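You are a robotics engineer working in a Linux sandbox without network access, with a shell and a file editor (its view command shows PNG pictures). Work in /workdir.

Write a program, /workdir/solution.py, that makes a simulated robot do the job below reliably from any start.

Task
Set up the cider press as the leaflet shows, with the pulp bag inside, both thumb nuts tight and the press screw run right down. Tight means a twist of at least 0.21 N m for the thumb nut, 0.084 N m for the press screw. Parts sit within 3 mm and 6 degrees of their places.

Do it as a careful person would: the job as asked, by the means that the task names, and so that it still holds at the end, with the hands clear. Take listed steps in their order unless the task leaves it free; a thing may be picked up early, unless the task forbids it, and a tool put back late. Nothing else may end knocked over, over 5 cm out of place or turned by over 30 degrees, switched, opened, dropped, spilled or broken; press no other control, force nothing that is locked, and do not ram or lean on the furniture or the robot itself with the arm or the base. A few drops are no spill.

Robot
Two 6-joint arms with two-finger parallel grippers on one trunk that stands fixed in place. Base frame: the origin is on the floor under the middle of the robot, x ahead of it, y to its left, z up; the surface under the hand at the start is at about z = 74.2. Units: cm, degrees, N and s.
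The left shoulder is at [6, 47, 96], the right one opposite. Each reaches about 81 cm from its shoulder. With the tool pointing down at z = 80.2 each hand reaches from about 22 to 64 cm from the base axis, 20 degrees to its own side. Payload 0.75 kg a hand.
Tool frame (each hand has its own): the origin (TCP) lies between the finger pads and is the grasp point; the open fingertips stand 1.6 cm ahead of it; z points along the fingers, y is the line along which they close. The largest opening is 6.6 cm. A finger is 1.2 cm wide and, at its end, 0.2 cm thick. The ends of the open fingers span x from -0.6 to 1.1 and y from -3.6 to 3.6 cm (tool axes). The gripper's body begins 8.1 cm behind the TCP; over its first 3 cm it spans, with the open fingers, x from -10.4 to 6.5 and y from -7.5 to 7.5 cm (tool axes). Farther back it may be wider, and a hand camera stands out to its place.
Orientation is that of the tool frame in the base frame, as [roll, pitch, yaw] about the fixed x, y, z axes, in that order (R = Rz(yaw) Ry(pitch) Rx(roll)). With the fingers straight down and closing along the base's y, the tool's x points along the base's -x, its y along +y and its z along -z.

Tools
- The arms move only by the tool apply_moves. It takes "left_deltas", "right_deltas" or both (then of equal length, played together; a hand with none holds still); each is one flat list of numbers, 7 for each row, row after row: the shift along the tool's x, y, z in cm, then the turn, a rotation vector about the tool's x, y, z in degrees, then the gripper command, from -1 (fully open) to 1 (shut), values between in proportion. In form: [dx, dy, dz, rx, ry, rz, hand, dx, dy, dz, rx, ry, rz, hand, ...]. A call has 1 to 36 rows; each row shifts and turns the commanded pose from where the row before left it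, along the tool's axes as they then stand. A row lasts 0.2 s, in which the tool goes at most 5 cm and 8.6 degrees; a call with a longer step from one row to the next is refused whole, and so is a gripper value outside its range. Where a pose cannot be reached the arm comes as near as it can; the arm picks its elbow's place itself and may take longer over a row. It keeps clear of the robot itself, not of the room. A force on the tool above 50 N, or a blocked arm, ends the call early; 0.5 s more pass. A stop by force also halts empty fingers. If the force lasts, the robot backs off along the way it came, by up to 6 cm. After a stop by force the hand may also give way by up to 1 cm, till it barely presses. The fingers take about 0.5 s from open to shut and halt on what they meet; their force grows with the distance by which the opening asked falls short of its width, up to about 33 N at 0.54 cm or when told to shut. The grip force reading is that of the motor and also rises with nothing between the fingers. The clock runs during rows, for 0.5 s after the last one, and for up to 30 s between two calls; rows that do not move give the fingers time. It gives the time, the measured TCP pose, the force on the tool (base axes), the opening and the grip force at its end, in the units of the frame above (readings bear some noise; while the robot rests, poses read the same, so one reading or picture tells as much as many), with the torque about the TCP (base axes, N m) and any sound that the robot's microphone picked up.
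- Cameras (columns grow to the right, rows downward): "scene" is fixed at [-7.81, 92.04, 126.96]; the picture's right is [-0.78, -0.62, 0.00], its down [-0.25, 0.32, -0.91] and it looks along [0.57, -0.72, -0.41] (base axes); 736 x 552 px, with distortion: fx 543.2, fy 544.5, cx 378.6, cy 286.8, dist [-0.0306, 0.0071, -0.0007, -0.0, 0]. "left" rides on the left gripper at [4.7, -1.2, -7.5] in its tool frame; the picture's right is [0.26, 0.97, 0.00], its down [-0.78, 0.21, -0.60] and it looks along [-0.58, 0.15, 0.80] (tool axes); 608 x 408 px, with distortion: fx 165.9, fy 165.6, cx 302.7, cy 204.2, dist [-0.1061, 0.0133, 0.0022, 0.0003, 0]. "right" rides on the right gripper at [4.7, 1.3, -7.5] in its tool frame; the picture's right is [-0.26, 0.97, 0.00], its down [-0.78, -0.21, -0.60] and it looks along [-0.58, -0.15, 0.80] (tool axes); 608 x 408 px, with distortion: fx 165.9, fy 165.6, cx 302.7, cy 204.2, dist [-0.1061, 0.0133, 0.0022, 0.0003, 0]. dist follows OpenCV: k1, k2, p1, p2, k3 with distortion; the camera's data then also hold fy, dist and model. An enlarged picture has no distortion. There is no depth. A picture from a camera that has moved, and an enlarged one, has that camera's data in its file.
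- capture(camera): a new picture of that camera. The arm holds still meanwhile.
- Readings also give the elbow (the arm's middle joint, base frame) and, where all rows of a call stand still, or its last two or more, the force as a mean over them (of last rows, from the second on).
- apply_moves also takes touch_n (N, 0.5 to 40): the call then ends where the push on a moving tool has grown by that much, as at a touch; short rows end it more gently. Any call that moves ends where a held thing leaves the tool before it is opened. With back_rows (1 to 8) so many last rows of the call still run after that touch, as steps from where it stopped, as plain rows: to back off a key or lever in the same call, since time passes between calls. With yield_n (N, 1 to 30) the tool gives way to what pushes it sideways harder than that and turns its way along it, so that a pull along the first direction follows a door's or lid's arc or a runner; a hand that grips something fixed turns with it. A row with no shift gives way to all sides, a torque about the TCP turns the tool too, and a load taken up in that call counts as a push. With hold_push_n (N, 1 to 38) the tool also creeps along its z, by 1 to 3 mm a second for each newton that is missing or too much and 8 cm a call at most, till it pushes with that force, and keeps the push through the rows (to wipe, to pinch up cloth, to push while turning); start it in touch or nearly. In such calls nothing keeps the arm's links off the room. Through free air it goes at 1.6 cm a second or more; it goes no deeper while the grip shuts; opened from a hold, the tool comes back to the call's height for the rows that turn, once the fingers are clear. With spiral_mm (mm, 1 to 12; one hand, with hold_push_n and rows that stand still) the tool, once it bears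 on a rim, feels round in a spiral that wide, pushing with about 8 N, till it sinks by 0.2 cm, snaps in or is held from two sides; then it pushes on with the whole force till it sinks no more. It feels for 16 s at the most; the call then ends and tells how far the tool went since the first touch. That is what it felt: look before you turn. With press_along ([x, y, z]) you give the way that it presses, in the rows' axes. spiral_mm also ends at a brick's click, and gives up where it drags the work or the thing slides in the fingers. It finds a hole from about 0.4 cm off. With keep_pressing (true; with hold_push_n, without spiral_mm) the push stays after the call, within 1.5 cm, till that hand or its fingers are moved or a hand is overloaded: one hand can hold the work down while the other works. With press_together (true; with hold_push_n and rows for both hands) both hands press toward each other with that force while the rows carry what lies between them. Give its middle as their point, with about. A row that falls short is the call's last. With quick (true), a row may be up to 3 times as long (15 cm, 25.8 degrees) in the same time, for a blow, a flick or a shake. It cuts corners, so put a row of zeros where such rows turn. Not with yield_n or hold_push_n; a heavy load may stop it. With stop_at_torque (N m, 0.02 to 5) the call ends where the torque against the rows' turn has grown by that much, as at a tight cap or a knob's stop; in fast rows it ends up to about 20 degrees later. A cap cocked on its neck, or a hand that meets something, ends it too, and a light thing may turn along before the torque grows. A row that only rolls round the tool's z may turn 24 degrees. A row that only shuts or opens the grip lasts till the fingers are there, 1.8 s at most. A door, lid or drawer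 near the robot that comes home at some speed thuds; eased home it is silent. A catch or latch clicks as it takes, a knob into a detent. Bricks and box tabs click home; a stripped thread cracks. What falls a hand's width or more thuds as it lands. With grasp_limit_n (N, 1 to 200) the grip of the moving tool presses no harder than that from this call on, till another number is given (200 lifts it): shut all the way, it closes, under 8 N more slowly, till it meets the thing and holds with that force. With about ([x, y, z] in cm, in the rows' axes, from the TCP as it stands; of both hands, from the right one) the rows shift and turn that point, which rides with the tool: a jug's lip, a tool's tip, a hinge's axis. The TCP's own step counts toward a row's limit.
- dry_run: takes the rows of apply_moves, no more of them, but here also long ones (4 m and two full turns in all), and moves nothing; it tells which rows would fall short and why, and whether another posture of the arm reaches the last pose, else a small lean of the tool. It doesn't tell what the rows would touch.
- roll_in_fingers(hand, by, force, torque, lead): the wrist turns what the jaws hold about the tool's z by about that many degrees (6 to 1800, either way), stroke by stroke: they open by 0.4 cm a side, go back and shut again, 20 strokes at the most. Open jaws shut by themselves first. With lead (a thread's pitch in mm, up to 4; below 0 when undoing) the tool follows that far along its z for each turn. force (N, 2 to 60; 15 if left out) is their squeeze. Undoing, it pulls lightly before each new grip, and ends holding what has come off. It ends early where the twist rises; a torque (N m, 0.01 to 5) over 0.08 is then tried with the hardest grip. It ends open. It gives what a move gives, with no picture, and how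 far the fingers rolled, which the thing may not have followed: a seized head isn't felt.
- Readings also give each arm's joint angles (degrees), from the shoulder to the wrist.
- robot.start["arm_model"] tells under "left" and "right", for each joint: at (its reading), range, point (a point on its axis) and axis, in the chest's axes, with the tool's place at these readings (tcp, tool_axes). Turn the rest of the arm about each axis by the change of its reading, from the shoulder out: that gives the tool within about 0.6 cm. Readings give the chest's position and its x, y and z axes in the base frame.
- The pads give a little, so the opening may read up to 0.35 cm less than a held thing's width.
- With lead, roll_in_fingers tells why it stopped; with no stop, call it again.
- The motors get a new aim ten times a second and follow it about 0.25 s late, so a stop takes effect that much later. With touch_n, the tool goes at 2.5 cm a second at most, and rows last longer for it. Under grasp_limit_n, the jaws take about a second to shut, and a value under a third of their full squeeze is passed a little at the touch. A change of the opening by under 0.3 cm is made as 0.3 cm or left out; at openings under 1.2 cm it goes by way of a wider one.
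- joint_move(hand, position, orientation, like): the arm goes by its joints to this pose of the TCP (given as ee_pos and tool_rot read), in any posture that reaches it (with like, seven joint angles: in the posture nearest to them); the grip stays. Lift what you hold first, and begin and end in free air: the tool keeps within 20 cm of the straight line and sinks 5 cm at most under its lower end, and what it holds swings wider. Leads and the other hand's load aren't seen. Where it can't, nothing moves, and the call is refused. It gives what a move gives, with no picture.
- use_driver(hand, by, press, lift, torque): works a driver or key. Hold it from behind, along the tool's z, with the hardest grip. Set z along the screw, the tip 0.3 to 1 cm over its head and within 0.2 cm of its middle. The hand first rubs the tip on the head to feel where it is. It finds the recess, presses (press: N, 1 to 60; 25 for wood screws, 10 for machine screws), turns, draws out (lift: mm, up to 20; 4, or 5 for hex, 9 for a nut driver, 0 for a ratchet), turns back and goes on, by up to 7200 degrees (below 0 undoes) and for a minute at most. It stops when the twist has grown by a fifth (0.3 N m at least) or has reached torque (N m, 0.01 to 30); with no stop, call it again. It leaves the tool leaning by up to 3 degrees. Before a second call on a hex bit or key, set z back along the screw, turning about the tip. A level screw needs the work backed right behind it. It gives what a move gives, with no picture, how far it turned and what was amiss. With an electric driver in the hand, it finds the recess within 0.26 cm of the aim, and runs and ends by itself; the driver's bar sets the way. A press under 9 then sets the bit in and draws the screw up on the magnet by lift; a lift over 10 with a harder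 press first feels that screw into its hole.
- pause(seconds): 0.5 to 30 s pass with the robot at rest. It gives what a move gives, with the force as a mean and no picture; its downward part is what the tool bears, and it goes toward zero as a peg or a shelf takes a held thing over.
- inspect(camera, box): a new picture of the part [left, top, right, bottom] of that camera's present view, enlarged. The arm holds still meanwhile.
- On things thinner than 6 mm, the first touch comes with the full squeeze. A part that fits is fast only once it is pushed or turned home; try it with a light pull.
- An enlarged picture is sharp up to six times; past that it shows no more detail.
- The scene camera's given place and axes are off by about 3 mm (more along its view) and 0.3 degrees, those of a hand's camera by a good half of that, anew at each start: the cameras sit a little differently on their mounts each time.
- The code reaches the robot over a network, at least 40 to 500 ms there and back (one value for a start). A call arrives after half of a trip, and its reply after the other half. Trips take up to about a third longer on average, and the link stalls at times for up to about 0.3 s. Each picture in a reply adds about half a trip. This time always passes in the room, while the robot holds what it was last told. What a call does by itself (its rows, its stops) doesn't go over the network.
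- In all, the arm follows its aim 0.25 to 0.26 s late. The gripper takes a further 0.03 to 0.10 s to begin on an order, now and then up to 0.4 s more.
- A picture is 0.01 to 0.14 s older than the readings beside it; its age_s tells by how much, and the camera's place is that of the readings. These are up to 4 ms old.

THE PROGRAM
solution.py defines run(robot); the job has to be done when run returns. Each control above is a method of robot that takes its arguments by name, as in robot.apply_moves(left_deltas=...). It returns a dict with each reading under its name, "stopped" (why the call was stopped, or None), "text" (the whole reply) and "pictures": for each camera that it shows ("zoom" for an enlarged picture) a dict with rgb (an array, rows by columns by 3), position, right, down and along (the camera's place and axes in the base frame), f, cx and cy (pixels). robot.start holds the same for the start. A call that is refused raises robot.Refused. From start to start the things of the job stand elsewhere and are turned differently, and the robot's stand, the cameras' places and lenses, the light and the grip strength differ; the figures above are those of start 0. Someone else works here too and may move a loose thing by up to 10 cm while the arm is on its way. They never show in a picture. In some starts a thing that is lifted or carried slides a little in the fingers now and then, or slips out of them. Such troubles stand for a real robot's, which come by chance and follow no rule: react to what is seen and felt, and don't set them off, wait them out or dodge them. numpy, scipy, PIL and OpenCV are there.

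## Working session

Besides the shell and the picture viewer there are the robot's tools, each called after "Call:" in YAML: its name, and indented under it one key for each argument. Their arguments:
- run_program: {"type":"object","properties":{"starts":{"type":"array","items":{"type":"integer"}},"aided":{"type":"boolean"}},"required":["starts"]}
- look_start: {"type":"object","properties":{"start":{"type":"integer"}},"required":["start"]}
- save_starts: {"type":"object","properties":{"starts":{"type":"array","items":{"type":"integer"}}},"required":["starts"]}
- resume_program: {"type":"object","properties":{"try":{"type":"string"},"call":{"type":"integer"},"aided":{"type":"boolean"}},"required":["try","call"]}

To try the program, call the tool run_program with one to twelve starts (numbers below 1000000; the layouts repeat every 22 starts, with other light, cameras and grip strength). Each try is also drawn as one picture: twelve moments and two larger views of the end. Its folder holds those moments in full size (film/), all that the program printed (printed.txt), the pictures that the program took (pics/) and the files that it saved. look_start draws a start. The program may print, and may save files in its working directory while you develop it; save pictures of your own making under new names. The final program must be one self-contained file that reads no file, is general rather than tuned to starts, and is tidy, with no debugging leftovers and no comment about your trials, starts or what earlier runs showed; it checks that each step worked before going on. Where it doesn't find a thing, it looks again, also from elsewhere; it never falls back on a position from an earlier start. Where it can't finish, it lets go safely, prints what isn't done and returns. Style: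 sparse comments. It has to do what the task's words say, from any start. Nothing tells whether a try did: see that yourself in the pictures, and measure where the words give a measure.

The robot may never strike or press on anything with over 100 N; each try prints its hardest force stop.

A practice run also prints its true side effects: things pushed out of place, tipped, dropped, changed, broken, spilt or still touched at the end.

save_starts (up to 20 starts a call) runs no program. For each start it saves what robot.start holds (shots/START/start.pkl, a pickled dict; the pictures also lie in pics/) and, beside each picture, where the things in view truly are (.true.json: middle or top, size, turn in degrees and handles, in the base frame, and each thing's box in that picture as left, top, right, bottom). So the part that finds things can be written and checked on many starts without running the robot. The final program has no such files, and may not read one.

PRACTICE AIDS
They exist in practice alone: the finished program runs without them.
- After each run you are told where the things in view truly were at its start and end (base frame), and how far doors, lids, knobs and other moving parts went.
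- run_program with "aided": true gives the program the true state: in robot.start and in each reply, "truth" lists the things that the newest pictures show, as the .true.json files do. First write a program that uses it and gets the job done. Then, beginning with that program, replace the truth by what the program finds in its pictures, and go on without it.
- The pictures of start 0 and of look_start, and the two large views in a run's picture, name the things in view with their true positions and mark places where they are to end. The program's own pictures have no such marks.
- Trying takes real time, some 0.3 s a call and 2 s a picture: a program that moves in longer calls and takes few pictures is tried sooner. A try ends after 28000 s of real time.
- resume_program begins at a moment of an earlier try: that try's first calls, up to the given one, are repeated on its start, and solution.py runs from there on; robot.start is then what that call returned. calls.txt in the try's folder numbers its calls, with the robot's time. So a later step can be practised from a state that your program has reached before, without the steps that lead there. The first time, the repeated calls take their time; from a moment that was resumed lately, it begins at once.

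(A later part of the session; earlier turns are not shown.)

```bash
cd /workdir && for s in 44 46 47 49 51 53 54 55; do echo "== $s"; grep -h 'INJECT\|MISHAP\|found\|STAGE.*False' runs/025_start$s/log.txt | cut -c1-170 | awk '!seen[$0]++' | head -24; done; grep -h -A12 'Traceback' runs/025_start49/log.txt | tail -30
```

```text
== 44
#262 t465 INJECT stave [48.71 20.81 26.66]
#264 t467 MISHAP Dropped('the stave slipped from the left hand') fit_stave:2081>mount:2072>lower:1672>travel:1273>_follow:2298>fingers:905>call:798 
#277 t499 found stave  TE[-0.54  0.83  0.71] tilt 0/180
#408 t731 INJECT stave [48.05 25.94 14.46]
#410 t734 MISHAP Dropped('the stave slipped from the left hand') fit_stave:2081>mount:2072>lower:1672>travel:1273>_follow:2298>fingers:905>call:798 
#423 t761 found stave  TE[-0.52  0.74  0.32] tilt 10/170
#560 t1006 INJECT stave [40.31 21.75 12.18]
#562 t1008 MISHAP Dropped('the stave slipped from the left hand') fit_stave:2081>mount:2072>lower:1672>travel:1273>_follow:2298>fingers:905>call:798 
#575 t1038 found stave  TE[-0.52  0.64  0.46] tilt 0/1
#658 t1203 INJECT hoop [45.77 20.51 23.96]
#660 t1206 MISHAP Dropped('the hoop slipped from the left hand') mount:2072>lower:1672>travel:1273>_follow:2298>fingers:905>call:798 
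#672 t1228 found hoop  TE[-0.38  0.63  0.12] tilt 0/2
#775 t1438 INJECT nut [44.26 10.28 24.18]
#777 t1440 MISHAP Dropped('the nut slipped from the left hand') run_down:2128>lower:1672>travel:1273>_follow:2298>fingers:905>call:798 
#789 t1464 found nut False
#797 t1482 found nut False
#820 t1530 MISHAP Trouble('the nut is not to be found') recover:2196>find_again:1448 
#831 t1556 found nut False
#864 t1625 MISHAP Trouble('the nut is not to be found') recover:2196>find_again:1448 
#875 t1656 found nut False
#897 t1703 MISHAP Trouble('the nut is not to be found') recover:2196>find_again:1448 
#906 t1726 found nut False
#942 t1799 MISHAP Trouble('the nut is not to be found') recover:2196>find_again:1448 
#942 t1799 STAGE nut0 False cpu 135
== 46
#161 t284 INJECT stave [ 30.38 -36.49  10.64]
#175 t306 MISHAP Trouble('the left hand missed the stave') fit_stave:2081>mount:2071>fetch:1814>hand_over:1756>attach:1585>shut_on:1580 
#199 t358 MISHAP Trouble('the left hand missed the stave') fit_stave:2081>mount:2071>fetch:1814>hand_over:1756>attach:1585>shut_on:1580 
#205 t372 MISHAP Trouble('the stave does not show in the right hand') recover:2190>free_hands:2187>shift_part:1805>set_down:1700>lower:1677>check_hold:1657 
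#209 t380 MISHAP Trouble('the stave does not show in the right hand') recover:2190>free_hands:2187>shift_part:1805>set_down:1700>lower:1677>check_hold:1657 
#213 t388 MISHAP Trouble('the stave does not show in the right hand') recover:2190>free_hands:2187>shift_part:1805>set_down:1700>lower:1677>check_hold:1657 
#213 t388 STAGE s0 False cpu 37
#221 t400 MISHAP Trouble('the stave does not show in the right hand') free_hands:2187>shift_part:1805>set_down:1700>lower:1677>check_hold:1657 
== 47
#344 t622 INJECT stave [43.54  7.98 12.96]
#346 t624 MISHAP Dropped('the stave slipped from the left hand') fit_stave:2081>mount:2072>lower:1672>travel:1273>_follow:2298>fingers:905>call:798 
#361 t659 found stave  TE[-0.6  -0.34 -0.16] tilt 0/0
#487 t884 INJECT stave [37.46 17.32 16.66]
#489 t886 MISHAP Dropped('the stave slipped from the left hand') fit_stave:2081>mount:2072>lower:1672>travel:1273>_follow:2298>fingers:905>call:798 
#504 t918 found stave  TE[ 0.11 -0.73 -0.46] tilt 90/83
#506 t925 MISHAP Trouble('the stave is not where it was') fit_stave:2081>mount:2071>fetch:1826>shift_part:1804>pick:1611>sight:1599 
#517 t951 found stave  TE[ 0.04 -0.91  0.1 ] tilt 90/100
#519 t959 MISHAP Trouble('the stave is not where it was') fit_stave:2081>mount:2071>fetch:1826>shift_part:1804>pick:1611>sight:1599 
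#695 t1279 found stave  TE[-0.19 -0.95  0.36] tilt 90/81
#697 t1287 MISHAP Trouble('the stave is not where it was') fit_stave:2081>mount:2071>fetch:1826>shift_part:1804>pick:1611>sight:1599 
#708 t1314 found stave  TE[-1.21  0.17 -1.04] tilt 90/90
#710 t1321 MISHAP Trouble('the stave is not where it was') fit_stave:2081>mount:2071>fetch:1826>shift_part:1804>pick:1611>sight:1599 
#721 t1346 found stave  TE[-0.01 -0.89 -0.14] tilt 90/93
#723 t1355 MISHAP Trouble('the stave is not where it was') fit_stave:2081>mount:2071>fetch:1826>shift_part:1804>pick:1611>sight:1599 
#734 t1380 found stave  TE[ 0.   -0.86 -0.26] tilt 90/87
#736 t1388 MISHAP Trouble('the stave is not where it was') fit_stave:2081>mount:2071>fetch:1826>shift_part:1804>pick:1611>sight:1599 
#747 t1414 found stave  TE[ 0.06 -0.85 -0.47] tilt 90/88
#749 t1422 MISHAP Trouble('the stave is not where it was') fit_stave:2081>mount:2071>fetch:1826>shift_part:1804>pick:1611>sight:1599 
#749 t1422 STAGE s9 False cpu 105
#816 t1567 INJECT plate [38.06 10.45 25.21]
#818 t1570 MISHAP Dropped('the plate slipped from the left hand') mount:2072>lower:1672>travel:1273>_follow:2298>fingers:905>call:798 
#830 t1592 found plate  TE[-0.47 -0.28 -0.18] tilt 0/0
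#845 t1626 MISHAP Trouble('the beam is not where it was') mount:2071>fetch:1829>pick:1611>sight:1599 
== 49
#175 t296 INJECT stave [ 31.1  -44.79  16.5 ]
#177 t298 MISHAP Dropped('the stave slipped from the right hand') fit_stave:2081>mount:2071>fetch:1814>hand_over:1749>travel:1273>_follow:2298>fingers:905>call:798 
#189 t326 found stave  TE[-1.13  0.13  0.2 ] tilt 107/73
#536 t876 INJECT stave [30.67  7.81 15.89]
#538 t878 MISHAP Dropped('the stave slipped from the left hand') fit_stave:2081>mount:2072>lower:1672>travel:1273>_follow:2298>fingers:905>call:798 
#553 t908 found stave  TE[-0.67 -0.01  0.3 ] tilt 0/177
#631 t1040 INJECT hoop [35.07 11.23 16.44]
#633 t1042 MISHAP Dropped('the hoop slipped from the left hand') mount:2072>lower:1672>travel:1273>_follow:2298>fingers:905>call:798 
#645 t1064 found hoop  TE[-1.07  0.25  1.73] tilt 16/164
#672 t1136 MISHAP Trouble('the left hand missed the hoop') mount:2071>fetch:1814>hand_over:1756>attach:1585>shut_on:1580 
#691 t1190 MISHAP Trouble('the left hand missed the hoop') mount:2071>fetch:1814>hand_over:1756>attach:1585>shut_on:1580 
#717 t1252 MISHAP Trouble('the left hand missed the hoop') mount:2071>fetch:1814>hand_over:1756>attach:1585>shut_on:1580 
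#731 t1291 MISHAP Trouble('the left wrist cannot follow') mount:2071>fetch:1814>hand_over:1755>close_in:1568>glide:890 
#731 t1291 STAGE hoop False cpu 114
#781 t1412 MISHAP TypeError("'numpy.bool' object cannot be interpreted as an integer") mount:2074>settle:2053>measure:2047>find_again:1436 
#784 t1420 MISHAP TypeError("'numpy.bool' object cannot be interpreted as an integer") recover:2196>find_again:1436 
#787 t1430 MISHAP TypeError("'numpy.bool' object cannot be interpreted as an integer") recover:2196>find_again:1436 
#790 t1438 MISHAP TypeError("'numpy.bool' object cannot be interpreted as an integer") recover:2196>find_again:1436 
#793 t1448 MISHAP TypeError("'numpy.bool' object cannot be interpreted as an integer") recover:2196>find_again:1436 
#793 t1448 STAGE bag False cpu 133
#963 t1748 INJECT nut [39.35 20.39 21.6 ]
#965 t1750 MISHAP Dropped('the nut slipped from the left hand') run_down:2128>lower:1672>travel:1273>_follow:2298>fingers:905>call:798 
#969 t1760 MISHAP TypeError("'numpy.bool' object cannot be interpreted as an integer") recover:2196>find_again:1436 
#972 t1770 MISHAP TypeError("'numpy.bool' object cannot be interpreted as an integer") recover:2196>find_again:1436 
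== 51
#124 t217 MISHAP Dropped('the beam slipped from the left hand') make_room:1981>tow:1927>shift_part:1804>pick:1623>glide:891>_follow:2299>follow:843>call:798 
#136 t239 found beam  TE[ 0.08 -0.01  0.02] tilt 0/0
#402 t670 INJECT stave [29.4  14.42 20.2 ]
#404 t672 MISHAP Dropped('the stave slipped from the left hand') fit_stave:2081>mount:2072>lower:1672>travel:1273>_follow:2298>fingers:905>call:798 
#419 t702 found stave  TE[0.11 0.13 0.48] tilt 76/77
#419 t702 MISHAP Trouble('no hand can get at the stave') fit_stave:2081>mount:2071>fetch:1832 
#422 t717 MISHAP Trouble('no hand can get at the stave') fit_stave:2081>mount:2071>fetch:1832 
#585 t984 MISHAP Trouble('no hand can get at the stave') fit_stave:2081>mount:2071>fetch:1832 
#591 t1003 MISHAP Trouble('no hand can get at the stave') fit_stave:2081>mount:2071>fetch:1832 
#594 t1014 MISHAP Trouble('no hand can get at the stave') fit_stave:2081>mount:2071>fetch:1832 
#597 t1024 MISHAP Trouble('no hand can get at the stave') fit_stave:2081>mount:2071>fetch:1832 
#600 t1035 MISHAP Trouble('no hand can get at the stave') fit_stave:2081>mount:2071>fetch:1832 
#600 t1035 STAGE s9 False cpu 98
#725 t1258 INJECT bag [36.2  12.38 24.66]
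#727 t1260 MISHAP Dropped('the bag slipped from the left hand') mount:2072>lower:1672>travel:1273>_follow:2298>fingers:905>call:798 
#739 t1283 found bag False
#747 t1305 found bag False
#788 t1389 found bag False
#788 t1389 MISHAP Trouble('the bag is not to be found') recover:2196>find_again:1448 
#800 t1421 found bag False
#831 t1479 MISHAP Trouble('the bag is not to be found') recover:2196>find_again:1448 
#838 t1502 found bag False
#870 t1556 MISHAP Trouble('the bag is not to be found') recover:2196>find_again:1448 
#877 t1579 found bag False
== 53
#244 t524 INJECT stave [ 33.9  -41.71  20.97]
#246 t526 MISHAP Dropped('the stave slipped from the right hand') fit_stave:2081>mount:2071>fetch:1814>hand_over:1749>travel:1273>_follow:2298>fingers:905>call:798 
#260 t564 found stave  TE[-0.29  0.1   0.37] tilt 7/7
#461 t996 INJECT stave [36.54  2.23 12.53]
#463 t999 MISHAP Dropped('the stave slipped from the left hand') fit_stave:2081>mount:2072>lower:1672>travel:1273>_follow:2298>fingers:905>call:798 
#478 t1038 found stave  TE[-0.51  0.1   0.33] tilt 0/1
#552 t1189 MISHAP Trouble('the stave is not where it was') fit_stave:2081>mount:2071>fetch:1829>pick:1613>sight:1599 
#565 t1227 found stave  TE[-0.4  -0.03  0.37] tilt 0/0
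#801 t1718 INJECT plate [38.26 14.08 24.95]
#803 t1721 MISHAP Dropped('the plate slipped from the left hand') mount:2072>lower:1672>travel:1273>_follow:2298>fingers:905>call:798 
#815 t1748 found plate  TE[-0.26 -0.06 -0.05] tilt 116/115
#815 t1748 MISHAP Trouble('no hand can get at the plate') mount:2071>fetch:1832 
#818 t1763 MISHAP Trouble('no hand can get at the plate') mount:2071>fetch:1832 
#821 t1772 MISHAP Trouble('no hand can get at the plate') mount:2071>fetch:1832 
#824 t1781 MISHAP Trouble('no hand can get at the plate') mount:2071>fetch:1832 
#824 t1781 STAGE plate False cpu 90
#1071 t2317 INJECT screw [ 51.55 -17.46   3.72]
#1073 t2320 MISHAP Dropped('the screw slipped from the right hand') run_down:2126>fetch:1829>pick:1623>glide:891>_follow:2298>fingers:905>call:798 
#1085 t2352 found screw 
#1098 t2387 MISHAP Trouble('the right hand missed the screw') run_down:2126>fetch:1829>pick:1618>attach:1585>shut_on:1580 
#1112 t2426 MISHAP Trouble('the right hand missed the screw') run_down:2126>fetch:1829>pick:1618>attach:1585>shut_on:1580 
#1129 t2470 MISHAP Trouble('the right hand missed the screw') run_down:2126>fetch:1829>pick:1618>attach:1585>shut_on:1580 
#1144 t2510 MISHAP Trouble('the right hand missed the screw') run_down:2126>fetch:1829>pick:1618>attach:1585>shut_on:1580 
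#1144 t2510 STAGE screw False cpu 115
== 54
#143 t271 MISHAP Trouble('the plate is not where it was') make_room:1981>tow:1927>shift_part:1804>pick:1611>sight:1599 
#154 t294 found plate  TE[-0.29 -0.2   0.05] tilt 0/0
#366 t665 INJECT stave [41.6  23.38 26.13]
#368 t667 MISHAP Dropped('the stave slipped from the left hand') fit_stave:2081>mount:2072>lower:1672>travel:1273>_follow:2298>fingers:905>call:798 
#383 t700 found stave  TE[-0.42 -0.11  0.17] tilt 31/149
#576 t1035 MISHAP TypeError("'numpy.bool' object cannot be interpreted as an integer") fit_stave:2081>mount:2074>settle:2053>measure:2047>find_again:1436 
#582 t1052 MISHAP TypeError("'numpy.bool' object cannot be interpreted as an integer") fit_stave:2081>mount:2071>fetch:1811>find_again:1436 
#585 t1058 MISHAP TypeError("'numpy.bool' object cannot be interpreted as an integer") fit_stave:2081>mount:2071>fetch:1811>find_again:1436 
#588 t1066 MISHAP TypeError("'numpy.bool' object cannot be interpreted as an integer") fit_stave:2081>mount:2071>fetch:1811>find_again:1436 
#591 t1074 MISHAP TypeError("'numpy.bool' object cannot be interpreted as an integer") fit_stave:2081>mount:2071>fetch:1811>find_again:1436 
#591 t1074 STAGE s5 False cpu 84
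#592 t1078 MISHAP TypeError("'numpy.bool' object cannot be interpreted as an integer") fit_stave:2081>mount:2071>fetch:1811>find_again:1436 
#594 t1082 MISHAP TypeError("'numpy.bool' object cannot be interpreted as an integer") fit_stave:2081>mount:2071>fetch:1811>find_again:1436 
#597 t1090 MISHAP TypeError("'numpy.bool' object cannot be interpreted as an integer") fit_stave:2081>mount:2071>fetch:1811>find_again:1436 
#600 t1097 MISHAP TypeError("'numpy.bool' object cannot be interpreted as an integer") fit_stave:2081>mount:2071>fetch:1811>find_again:1436 
#603 t1105 MISHAP TypeError("'numpy.bool' object cannot be interpreted as an integer") fit_stave:2081>mount:2071>fetch:1811>find_again:1436 
#603 t1105 STAGE s6 False cpu 86
#604 t1109 MISHAP TypeError("'numpy.bool' object cannot be interpreted as an integer") fit_stave:2081>mount:2071>fetch:1811>find_again:1436 
#606 t1112 MISHAP TypeError("'numpy.bool' object cannot be interpreted as an integer") fit_stave:2081>mount:2071>fetch:1811>find_again:1436 
#609 t1119 MISHAP TypeError("'numpy.bool' object cannot be interpreted as an integer") fit_stave:2081>mount:2071>fetch:1811>find_again:1436 
#612 t1126 MISHAP TypeError("'numpy.bool' object cannot be interpreted as an integer") fit_stave:2081>mount:2071>fetch:1811>find_again:1436 
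#615 t1134 MISHAP TypeError("'numpy.bool' object cannot be interpreted as an integer") fit_stave:2081>mount:2071>fetch:1811>find_again:1436 
#615 t1134 STAGE s7 False cpu 88
#616 t1137 MISHAP TypeError("'numpy.bool' object cannot be interpreted as an integer") fit_stave:2081>mount:2071>fetch:1811>find_again:1436 
== 55
#339 t583 INJECT stave [ 33.68 -31.04  12.03]
#341 t586 MISHAP Trouble('the right arm was stopped') fit_stave:2081>mount:2071>fetch:1814>hand_over:1749>travel:1274 best 0.0; start [ 33. -31.  84.] stave 2.3/2.3 room 
#605 t1023 INJECT stave [34.77  8.55 12.94]
#607 t1025 MISHAP Dropped('the stave slipped from the left hand') fit_stave:2081>mount:2072>lower:1672>travel:1273>_follow:2298>fingers:905>call:798 
#622 t1060 found stave  TE[ 0.03 -0.14  0.22] tilt 0/0
#753 t1304 INJECT plate [36.6  14.55 16.26]
#755 t1306 MISHAP Dropped('the plate slipped from the left hand') mount:2072>lower:1672>travel:1273>_follow:2298>fingers:905>call:798 
#767 t1328 found plate  TE[0.05 0.08 0.97] tilt 0/7
#781 t1363 INJECT beam [36.86 15.64 24.8 ]
#783 t1365 MISHAP Dropped('the beam slipped from the left hand') mount:2072>lower:1672>travel:1273>_follow:2298>fingers:905>call:798 
#795 t1387 found beam False
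#803 t1407 found beam  TE[ 0.14 -0.01  0.28] tilt 15/15
#956 t1692 INJECT nut [37.17 26.82 25.12]
#958 t1694 MISHAP Dropped('the nut slipped from the left hand') run_down:2128>lower:1672>travel:1273>_follow:2298>fingers:905>call:798 
#968 t1717 found nut False
#976 t1733 found nut False
#1002 t1786 found nut 
#1002 t1786 MISHAP Trouble('no hand can get at the nut') run_down:2126>fetch:1832 
#1006 t1799 MISHAP Trouble('no hand can get at the nut') run_down:2126>fetch:1832 
#1009 t1806 MISHAP Trouble('no hand can get at the nut') run_down:2126>fetch:1832 
#1012 t1813 MISHAP Trouble('no hand can get at the nut') run_down:2126>fetch:1832 
#1012 t1813 STAGE nut1 False cpu 127
```

```bash
cd /workdir && cat src/a_geom.py src/b_solid.py src/c_view.py src/d_parts.py
```

```text
from itertools import product

import cv2
import numpy as np
from scipy.linalg import block_diag, eigvalsh
from scipy.ndimage import map_coordinates
from scipy.spatial import ConvexHull
from scipy.spatial.transform import Rotation

UP = np.array([0.0, 0.0, 1.0])
RAD = np.pi / 180


class Trouble(Exception):
    pass


class Dropped(Trouble):
    pass


# ---------------------------------------------------------------- geometry (cm, degrees)

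def norm(v):
    return float(np.linalg.norm(v))


def unit(v):
    v = np.asarray(v, float)
    return v / max(norm(v), 1e-12)


def flat(v):
    return np.array([v[0], v[1], 0.0])


def turn(v):
    return cv2.Rodrigues(np.asarray(v, float) * RAD)[0]


def turn_of(R):
    return Rotation.from_matrix(R).as_rotvec() / RAD


def rz(a):
    return turn([0, 0, a])


def heading(v):
    return float(np.arctan2(v[1], v[0]) / RAD)


def bearing(a):
    return np.array([np.cos(a * RAD), np.sin(a * RAD), 0.0])


def wrap(a, period=360):
    return (a + period / 2) % period - period / 2


def angle(a, b):
    return float(np.arccos(np.clip(unit(a) @ unit(b), -1, 1)) / RAD)


def frame(R=None, p=(0, 0, 0)):
    T = np.eye(4)
    if R is not None:
        T[:3, :3] = R
    T[:3, 3] = p
    return T


def shift(x=0.0, y=0.0, z=0.0):
    return frame(None, (x, y, z))


def moved(T, d):
    return frame(T[:3, :3], T[:3, 3] + d)


def inv(T):
    return frame(T[:3, :3].T, -T[:3, :3].T @ T[:3, 3])


def at(T, P):
    return np.asarray(P, float) @ T[:3, :3].T + T[:3, 3]


def nudge(T, d):
    return frame(turn(d[3:]) @ T[:3, :3], T[:3, 3] + d[:3])


def gap(A, B):
    return np.r_[B[:3, 3] - A[:3, 3], turn_of(B[:3, :3] @ A[:3, :3].T)]


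def upright(R):
    u, _, vt = np.linalg.svd(R)
    return u @ vt


# ---------------------------------------------------------------- solids

NOTHING, DARK, HOLE, SHINY, STEEL, WOOD, RED, BRASS, CLOTH, RACK, UNKNOWN = range(11)
# Brightness rank of each material; the sign of an edge is trusted where ranks differ by 2 or more.
RANK = np.array([3, 1, -1, 3, np.nan, 2, 2, np.nan, 2.5, 1, np.nan])


class Solid:
    """A convex solid with convex holes, given in its own frame T within a part."""

    def __init__(self, material, T=None, holes=(), traced=True, creases=False):
        self.material, self.holes, self.traced, self.creases = material, holes, traced, creases
        self.T = np.eye(4) if T is None else T
        self.back = inv(self.T)

    def cast(self, eye, D):
        t0, t1 = self.span(at(self.back, eye), D @ self.T[:3, :3])
        t0 = np.maximum(t0, 0)
        material = np.full(len(D), self.material)
        hit = np.flatnonzero(t0 < t1)
        for hole in self.holes if len(hit) else ():
            s0, s1 = hole.span(at(hole.back, eye), D[hit] @ hole.T[:3, :3])
            inside = (s0 <= t0[hit]) & (s1 > t0[hit])
            t0[hit[inside]] = s1[inside]
            material[hit[inside]] = hole.material
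        return np.where(t0 < t1, t0, np.inf), material

    def distance(self, P):
        outside = self.beyond(at(self.back, P))
        return np.maximum(outside, -self.holes[0].distance(P)) if self.holes else outside


def plane_span(N, b, eye, D):
    rate = D @ N.T
    rate[np.abs(rate) < 1e-9] = 1e-9
    t = (b - N @ eye) / rate
    return np.where(rate < 0, t, -np.inf).max(1), np.where(rate > 0, t, np.inf).min(1)


class Hull(Solid):
    def __init__(self, points, material, **kw):
        super().__init__(material, **kw)
        self.points = np.asarray(points, float)
        planes = np.unique(ConvexHull(self.points).equations.round(6), axis=0)
        self.N, self.b = planes[:, :3], -planes[:, 3]
        self.lines = []

    def span(self, eye, D):
        return plane_span(self.N, self.b, eye, D)

    def beyond(self, P):
        return (P @ self.N.T - self.b).max(1)

    def outline(self, eye):
        return self.lines


class Prism(Hull):
    def __init__(self, corners, z0, z1, material, **kw):
        low, high = (np.c_[corners, np.full(len(corners), z)] for z in (z0, z1))
        super().__init__(np.r_[low, high], material, **kw)
        self.lines = [np.array(pair) for A, B in ((high, np.roll(high, 1, 0)), (low, np.roll(low, 1, 0)), (low, high))
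                      for pair in zip(A, B)]


def block(x, y, z0, z1, material, **kw):
    return Prism([(-x, -y), (x, -y), (x, y), (-x, y)], z0, z1, material, **kw)


def circle(r, n, z=0.0):
    a = np.arange(n) * 2 * np.pi / n
    return np.c_[r * np.cos(a), r * np.sin(a), np.full(n, z)]


class Rod(Solid):
    def __init__(self, r, z0, z1, material, **kw):
        super().__init__(material, **kw)
        self.r, self.z0, self.z1 = r, z0, z1
        self.points = np.r_[circle(r, 12, z0), circle(r, 12, z1)]

    def span(self, eye, D):
        t0, t1 = plane_span(np.array([UP, -UP]), np.array([self.z1, -self.z0]), eye, D)
        a, b = (D[:, :2] ** 2).sum(1) + 1e-12, D[:, :2] @ eye[:2]
        root = b * b - a * (eye[:2] @ eye[:2] - self.r ** 2)
        half = np.sqrt(np.maximum(root, 0))
        return np.maximum(t0, (-b - half) / a), np.where(root > 0, np.minimum(t1, (-b + half) / a), -np.inf)

    def beyond(self, P):
        x, y, z = P.T
        return np.maximum(np.hypot(x, y) - self.r, np.maximum(z - self.z1, self.z0 - z))

    def outline(self, eye):
        lines = [np.r_[c, c[:1]] for c in (circle(self.r, 96, self.z1), circle(self.r, 96, self.z0))]
        d = norm(eye[:2])
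        if self.z1 - self.z0 < 0.15:
            return lines[:1]
        if d > self.r:
            for side in (-1, 1):
                p = self.r * bearing(heading(eye) + side * np.arccos(self.r / d) / RAD)
                lines.append(np.array([p + self.z0 * UP, p + self.z1 * UP]))
        return lines


def first_hit(placed, eye, D):
    """Distance, material and owner of what each ray meets first among (solids, pose, scale)."""
    near, material, owner = np.full(len(D), np.inf), np.full(len(D), NOTHING), np.full(len(D), -1)
    for k, (solids, T, scale) in enumerate(placed):
        e, d = at(inv(T), eye) / scale, D @ T[:3, :3] / scale
        for solid in solids:
            t, m = solid.cast(e, d)
            closer = t < near
            near[closer], material[closer], owner[closer] = t[closer], m[closer], k
    return near, material, owner


# ---------------------------------------------------------------- pictures

class View:
    """One picture; T is the camera's pose (right, down, along)."""

    def __init__(self, picture):
        self.rgb = picture["rgb"]
        self.f = np.array([picture["f"], picture.get("fy", picture["f"])], float)
        self.c = np.array([picture["cx"], picture["cy"]], float)
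        self.dist = np.array(picture.get("dist", [0] * 5), float)
        self.T = frame(upright(np.c_[picture["right"], picture["down"], picture["along"]]), picture["position"])
        self.size = np.array(self.rgb.shape[1::-1])
        smooth = cv2.GaussianBlur(self.rgb.astype(np.float32), (0, 0), 0.7)
        self.gx, self.gy = cv2.Sobel(smooth, -1, 1, 0, scale=0.125), cv2.Sobel(smooth, -1, 0, 1, scale=0.125)
        self.maps = {}

    def project(self, P):
        Q = (np.asarray(P, float) - self.T[:3, 3]) @ self.T[:3, :3]
        z = np.maximum(Q[..., 2], 0.05)
        x, y = Q[..., 0] / z, Q[..., 1] / z
        r2 = np.minimum(x * x + y * y, 30)
        k1, k2, p1, p2, _ = self.dist
        k = 1 + r2 * (k1 + r2 * k2)
        return np.stack([x * k + 2 * p1 * x * y + p2 * (r2 + 2 * x * x),
                         y * k + p1 * (r2 + 2 * y * y) + 2 * p2 * x * y], -1) * self.f + self.c

    def slopes(self, P):
        uv = self.project(P)
        return uv, np.stack([(self.project(P + 1e-4 * e) - uv) * 1e4 for e in np.eye(3)], -1)

    def rays(self, uv):
        K = np.array([[self.f[0], 0, self.c[0]], [0, self.f[1], self.c[1]], [0, 0, 1]])
        xy = cv2.undistortPointsIter(np.asarray(uv, float).reshape(-1, 1, 2), K, self.dist, None, None, (3, 30, 1e-6))
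        D = np.c_[xy[:, 0], np.ones(len(xy))] @ self.T[:3, :3].T
        return D / np.linalg.norm(D, axis=1)[:, None]

    def on_level(self, uv, z):
        D = self.rays(uv)
        return self.T[:3, 3] + D * ((z - self.T[2, 3]) / np.minimum(D[:, 2], -1e-3))[:, None]

    def inside(self, uv, margin=3):
        return np.all((uv > margin) & (uv < self.size - 1 - margin), -1)

    @staticmethod
    def sample(image, uv):
        grid = np.asarray(uv, np.float32)
        out = cv2.remap(image, grid.reshape(len(grid), -1, 2), None, cv2.INTER_LINEAR, borderMode=cv2.BORDER_CONSTANT)
        return out.reshape(grid.shape[:-1] + image.shape[2:])

    @staticmethod
    def response(gx, gy, nx, ny, sign):
        across, along = gx * nx + gy * ny, gy * nx - gx * ny
        mean = np.full(3, 1 / 3, np.float32)
        size = np.sqrt(across ** 2 @ mean) - 0.8 * np.sqrt(along ** 2 @ mean)
        return np.where(sign * (across @ mean) >= 0, np.maximum(size, 0), 0)

    def edge_map(self, direction, sign, slack, mask=1):
        """How well an edge with its normal in one of 16 directions is matched near each pixel."""
        if sign < 0:
            direction, sign = direction + 8, 1
        key = (direction % (16 if sign else 8), sign, slack)
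        if key not in self.maps:
            n = bearing(22.5 * key[0]).astype(np.float32)
            r = self.response(self.gx, self.gy, n[0], n[1], sign)
            r = cv2.dilate(mask * r / (r + 5), cv2.getStructuringElement(cv2.MORPH_ELLIPSE, (2 * slack + 1,) * 2))
            self.maps[key] = cv2.GaussianBlur(r, (0, 0), 0.4 + 0.5 * slack)
        return self.maps[key]


class Trace:
    """Points on the visible edges of placed[index], as the view should show them."""

    def __init__(self, view, placed, index, spacing=4.0):
        solids, T, scale = placed[index]
        eye = view.T[:3, 3]
        local_eye = at(inv(T), eye) / scale
        points, tangents, line_ids, creases = [], [], [], []
        for solid in [s for top in solids for s in (top, *top.holes) if s.traced]:
            for line in solid.outline(at(solid.back, local_eye)):
                line = at(solid.T, line)
                run = np.r_[0, np.cumsum(np.linalg.norm(np.diff(line, axis=0), axis=1))]
                depth = max(np.linalg.norm(line - local_eye, axis=1).mean(), 4)
                n = int(np.clip(run[-1] * view.f[0] / depth / spacing, 1, 40 if len(line) == 2 else 120))
                s = (np.arange(n) + 0.5) / n * run[-1]
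                points.append(np.stack([np.interp(s, run, line[:, k]) for k in range(3)], 1))
                tangents.append(np.diff(line, axis=0)[np.searchsorted(run, s) - 1])
                line_ids.append(len(points) * 8 + (np.zeros(n, int) if len(line) == 2 else np.arange(n) * 4 // n))
                creases.append(np.full(n, solid.creases))
        p, t, line_id, crease = (np.concatenate(a) for a in (points, tangents, line_ids, creases))
        P = at(T, p * scale)
        uv, J = view.slopes(P)
        t = t @ T[:3, :3].T
        along = np.einsum("nij,nj->ni", J, t / np.linalg.norm(t, axis=1)[:, None])
        length = np.linalg.norm(along, axis=1) + 1e-9
        normal = np.c_[along[:, 1], -along[:, 0]] / length[:, None]
        far = np.linalg.norm(P - eye, axis=1)
        keep = view.inside(uv) & ((P - eye) @ view.T[:3, 2] > 0.42 * far) & (length > 0.15 * view.f[0] / far)
        p, P, uv, normal, far, line_id, crease = (a[keep] for a in (p, P, uv, normal, far, line_id, crease))
        sign = np.zeros(len(p))
        keep = np.zeros(len(p), bool)
        sides = np.zeros((2, len(p)), int)
        if len(p):
            D = np.r_[(P - eye) / far[:, None], view.rays(np.r_[uv + 1.2 * normal, uv - 1.2 * normal])]
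            near, material, _ = (a.reshape(3, -1) for a in first_hit(placed, eye, D))
            sides = material[1:]
            with np.errstate(invalid="ignore"):
                step = RANK[sides[0]] - RANK[sides[1]]
                sign = np.where(np.abs(step) >= 2, np.sign(step), 0)
                jump = np.abs(near[1] - near[2]) > 1.5
            keep = (near[0] > far - 0.12) & ((sides != UNKNOWN) | (near[1:] > far + 2.5)).all(0)
            keep &= (sides[0] != sides[1]) | crease | (jump & (sides[0] == WOOD))
        self.view = view
        self.p, self.uv, self.normal, self.far, self.sign, self.line = (
            a[keep] for a in (p, uv, normal, far, sign, line_id))
        self.sides = sides[:, keep]

    def __len__(self):
        return len(self.p)

    def best_shift(self, spread, slack):
        """The shift in pixels, likely under the covariance spread, that lays the points best on edges."""
        reach = int(min(3.5 * np.sqrt(spread.diagonal().max()), 200)) + 2
        score = np.zeros((2 * reach + 1,) * 2, np.float32)
        w, h = self.view.size
        picks = range(0, len(self), max(1, len(self) // 200))
        for i in picks:
            m = self.view.edge_map(int(round(heading(self.normal[i]) / 22.5)), int(self.sign[i]), slack)
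            u, v = np.round(self.uv[i]).astype(int) - reach
            u0, v0, u1, v1 = max(u, 0), max(v, 0), min(u + 2 * reach + 1, w), min(v + 2 * reach + 1, h)
            score[v0 - v:v1 - v, u0 - u:u1 - u] += m[v0:v1, u0:u1]
        shifts = np.mgrid[-reach:reach + 1, -reach:reach + 1][::-1].reshape(2, -1).T
        unlikely = (shifts @ np.linalg.inv(spread + np.eye(2)) * shifts).sum(1)
        return shifts[np.argmax(score.ravel() / len(picks) - 0.008 * unlikely)].astype(float)

    def search(self, reach):
        """The four strongest edges across each point: their offsets and strengths."""
        offsets = np.arange(-reach, reach + 0.25, 0.5)
        grid = self.uv[:, None] + offsets[:, None] * self.normal[:, None]
        side = np.c_[-self.normal[:, 1], self.normal[:, 0]][:, None]
        gx, gy = (sum(self.view.sample(g, grid + k * side) for k in (-1.3, 0, 1.3)) / 3
                  for g in (self.view.gx, self.view.gy))
        r = self.view.response(gx, gy, self.normal[:, 0, None, None], self.normal[:, 1, None, None], self.sign[:, None])
        a, b, c = r[:, :-2], r[:, 1:-1], r[:, 2:]
        peak = np.where((b >= a) & (b > c) & (b > 1.2), b, 0)
        place = offsets[1:-1] + 0.25 * (a - c) / np.minimum(a - 2 * b + c, -1e-6)
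        order = np.argsort(-peak, 1)[:, :4]
        self.strength = np.take_along_axis(peak, order, 1)
        self.offset = np.where(self.strength > 0, np.take_along_axis(place, order, 1), 1e3)

    def misses(self, uv, sigma):
        """For points now seen at uv: the way to the likeliest edge, and how far to trust it."""
        d = self.offset - ((uv - self.uv) * self.normal).sum(1)[:, None]
        merit = self.strength / (self.strength + 6) * np.exp(-0.5 * np.minimum((d / sigma) ** 2, 60))
        k = merit.argmax(1)[:, None]
        return np.take_along_axis(d, k, 1)[:, 0], np.take_along_axis(merit, k, 1)[:, 0]

    def share(self, uv, sigma):
        """The share of the points that lie on edges; less if those facing one way do not."""
        found = self.normal[self.misses(uv, sigma)[1] > 0.2]
        share = len(found) / len(self)
        worst = eigvalsh(found.T @ found + 4 * share * np.eye(2), self.normal.T @ self.normal + 4 * np.eye(2))[0]
        return min(share, worst + 0.2)


# ---------------------------------------------------------------- the kit, for a beam 26 cm long

POST, POST_TOP, STUD_TOP, RING, RING_TOP, POCKET_FLOOR = 11.11, 16.0, 18.72, 5.327, 4.76, 2.62
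STAVE_LENGTH, HOOP_HEIGHT, PLATE_HEIGHT, BEAM_HEIGHT, NUT_HEIGHT, SCREW_LENGTH = 11.55, 1.86, 2.77, 1.5, 1.35, 9.6
POCKETS = [frame(rz(108 + 36 * k), RING * bearing(18 + 36 * k)) for k in range(10)]
SLOTS = [shift(5.4 * (k // 2 - 2), 3.84 * (-1) ** k, 1.0) for k in range(10)]


def base_solids():
    def wall(z0, z1, material, mouths=(), **kw):
        inner = Prism(circle(4.704, 10)[:, :2], z0 - 1, z1 + 1, DARK, traced=False)
        return Prism(circle(6.515, 10)[:, :2], z0, z1, material, holes=[inner, *mouths], **kw)

    throat = RING_TOP - 0.22
    funnel = [(a * (1.293 + e), b * (0.517 + e), throat + e) for a in (-1, 1) for b in (-1, 1) for e in (-0.01, 0.24)]
    top = wall(throat, RING_TOP, SHINY, [Hull(funnel, SHINY, T=T, traced=False) for T in POCKETS])
    top.lines = top.lines[:10] + Prism(circle(4.704, 10)[:, :2], 0, RING_TOP, DARK).lines[:10]
    top.lines += [at(T, line) for T in POCKETS for line in block(1.293, 0.517, 0, throat, HOLE).lines[:4]]
    solids = [top, wall(2, throat, DARK, traced=False),
              Rod(9.293, 3.87, 3.97, DARK, holes=[Rod(9.04, 0, 9, DARK, traced=False)]),
              Rod(9.1, 1.9, 3.87, DARK, holes=[Rod(8.9, 2.3, 9, DARK, traced=False)], traced=False),
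              Rod(8.0, 0, 2, DARK, traced=False), block(13.0, 2.257, 0, 1.66, DARK)]
    for side in (-1, 1):
        T = shift(side * POST)
        solids += [Rod(0.677, 2.4, POST_TOP, STEEL, T=T), Rod(0.389, POST_TOP, STUD_TOP, STEEL, T=T),
                   Rod(1.1, 1.66, 2.4, DARK, T=T, traced=False),
                   block(1.3, 1.2, 2.1, 3.8, UNKNOWN, T=shift(y=side * 10.2), traced=False)]
    return solids


def stave_solids():
    shaft, core = block(1.252, 0.482, 0.22, STAVE_LENGTH - 0.22, WOOD), block(1.13, 0.355, 0, STAVE_LENGTH, WOOD)
    stave = Hull(np.r_[shaft.points, core.points], WOOD, creases=True)
    stave.lines = shaft.lines + core.lines[:8]
    return [stave]


def rack_solids():
    return [block(13.45, 6.0, 0, 1.03, RACK)] + [block(13.45, 1.22, 1.03, 2.6, RACK, T=shift(y=y)) for y in (-3.84, 3.84)]


def hoop_solids():
    flange = HOOP_HEIGHT - 0.23
    return [Rod(6.45, flange, HOOP_HEIGHT, STEEL, holes=[Rod(4.85, flange - 0.001, HOOP_HEIGHT + 0.001, STEEL)]),
            Rod(6.45, 0, flange, STEEL, holes=[Rod(6.2, -1, 9, HOLE, traced=False)])]


def bag_solids():
    return [Rod(4.24, 0.4, 8.65, CLOTH), Rod(3.97, 8.65, 9.6, CLOTH), Rod(0.92, 10.25, 10.72, RED),
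            Rod(0.78, 9.6, 11.6, CLOTH, traced=False), Rod(1.1, 11.6, 11.87, CLOTH)]


def plate_solids():
    return [Rod(4.63, 0, 0.77, DARK, creases=True), Rod(2.2, 0.77, 2.6, DARK, creases=True),
            Rod(2.03, 2.6, PLATE_HEIGHT, DARK, creases=True)]


def beam_solids():
    holes = [Rod(0.455, -0.001, BEAM_HEIGHT + 0.001, HOLE, T=shift(x)) for x in (-POST, POST)]
    bore = [Rod(0.72, BEAM_HEIGHT, 1.64, HOLE), Rod(0.92, 1.64, 1.841, BRASS, traced=False)]
    return [block(13.0, 1.459, 0, BEAM_HEIGHT, RED, holes=holes, creases=True),
            Rod(1.33, BEAM_HEIGHT, 1.84, BRASS, holes=bore)]


def nut_solids():
    return [Rod(1.355, 1.25, NUT_HEIGHT, BRASS, holes=[Rod(0.414, 1.249, NUT_HEIGHT + 0.001, HOLE)], creases=True),
            Rod(1.42, 0.1, 1.25, BRASS, holes=[Rod(0.414, 0, 2, HOLE, traced=False)])]


def screw_solids():
    return [Rod(1.34, -1.01, 1.01, RED, creases=True), Rod(1.155, -1.2, 1.2, RED, creases=True),
            Rod(0.6, -SCREW_LENGTH, -1.2, STEEL), Rod(0.385, -4.27, 4.27, STEEL, T=frame(turn([0, 90, 0])))]


def holder_solids():
    return [block(3.21, 3.21, 0, 3.73, RACK, holes=[Rod(0.71, 3.6, 3.731, HOLE)])]


def finger_solids(opening):
    return [Hull((FINGER + [0, opening / 2, 0]) * [1, side, 1], UNKNOWN, traced=False) for side in (1, -1)]


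def body_solids():
    far = [(-10.4, -9.6), (-11.6, -12.5), (-7.7, -14.5), (-6.35, -11.4), (-2, -12), (-2, -15)]
    near = [(6.5, -8.5), (5.5, -6.9), (3, -8.5), (3, -11)]
    cameras = [Hull([(x, y, z) for x, z in corners for y in (-2.6, 2.6)], UNKNOWN) for corners in (far, near)]
    return [block(3, 7.5, -11, -7.95, UNKNOWN), block(3, 4, -22, -11, UNKNOWN)] + cameras


def cloud(solids, spacing=1.0):
    """Points spread through the solids, their corners among them."""
    points = []
    for solid in solids:
        P = at(solid.T, solid.points)
        i, j = np.triu_indices(len(P), 1)
        points += [P] + [P[i] + (P[j] - P[i]) * t for t in np.arange(1, 12) / 12]
    P = np.concatenate(points)
    return P[np.unique(np.round(P / spacing), axis=0, return_index=True)[1]]


def lying(x, y=0, spin=0, height=0.0):
    return frame(turn([x, y, 0]) @ rz(spin), height * UP)


# The ways in which a part may rest on the table, the usual one first.
RESTS = {"stave": [lying(90, height=0.48), lying(0, 90, height=1.25), lying(0)],
         "hoop": [lying(0), lying(180, height=HOOP_HEIGHT)],
         "bag": [lying(0), lying(90, height=4.24)],
         "beam": [lying(0), lying(90, height=1.46), lying(180, height=1.84)],
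         "nut": [lying(0), lying(90, height=1.42)],
         "screw": [lying(85, height=1.34)]}
FINGER = np.array([(x, y, z) for xs, ys, z in (((-0.45, 0.9), (0.04, 0.3), 1.65), ((-2.6, 2.9), (0.6, 2.4), -4.6),
                                               ((-2.8, 2.9), (0.7, 2.6), -5.6), ((-2, 2.1), (0.8, 2.8), -8))
                   for x in xs for y in ys])
BODY, OPEN_FINGERS = body_solids(), finger_solids(3)
FINGER_CLOUD, BODY_CLOUD = cloud(finger_solids(0)[:1]), cloud(BODY, 1.5)
```

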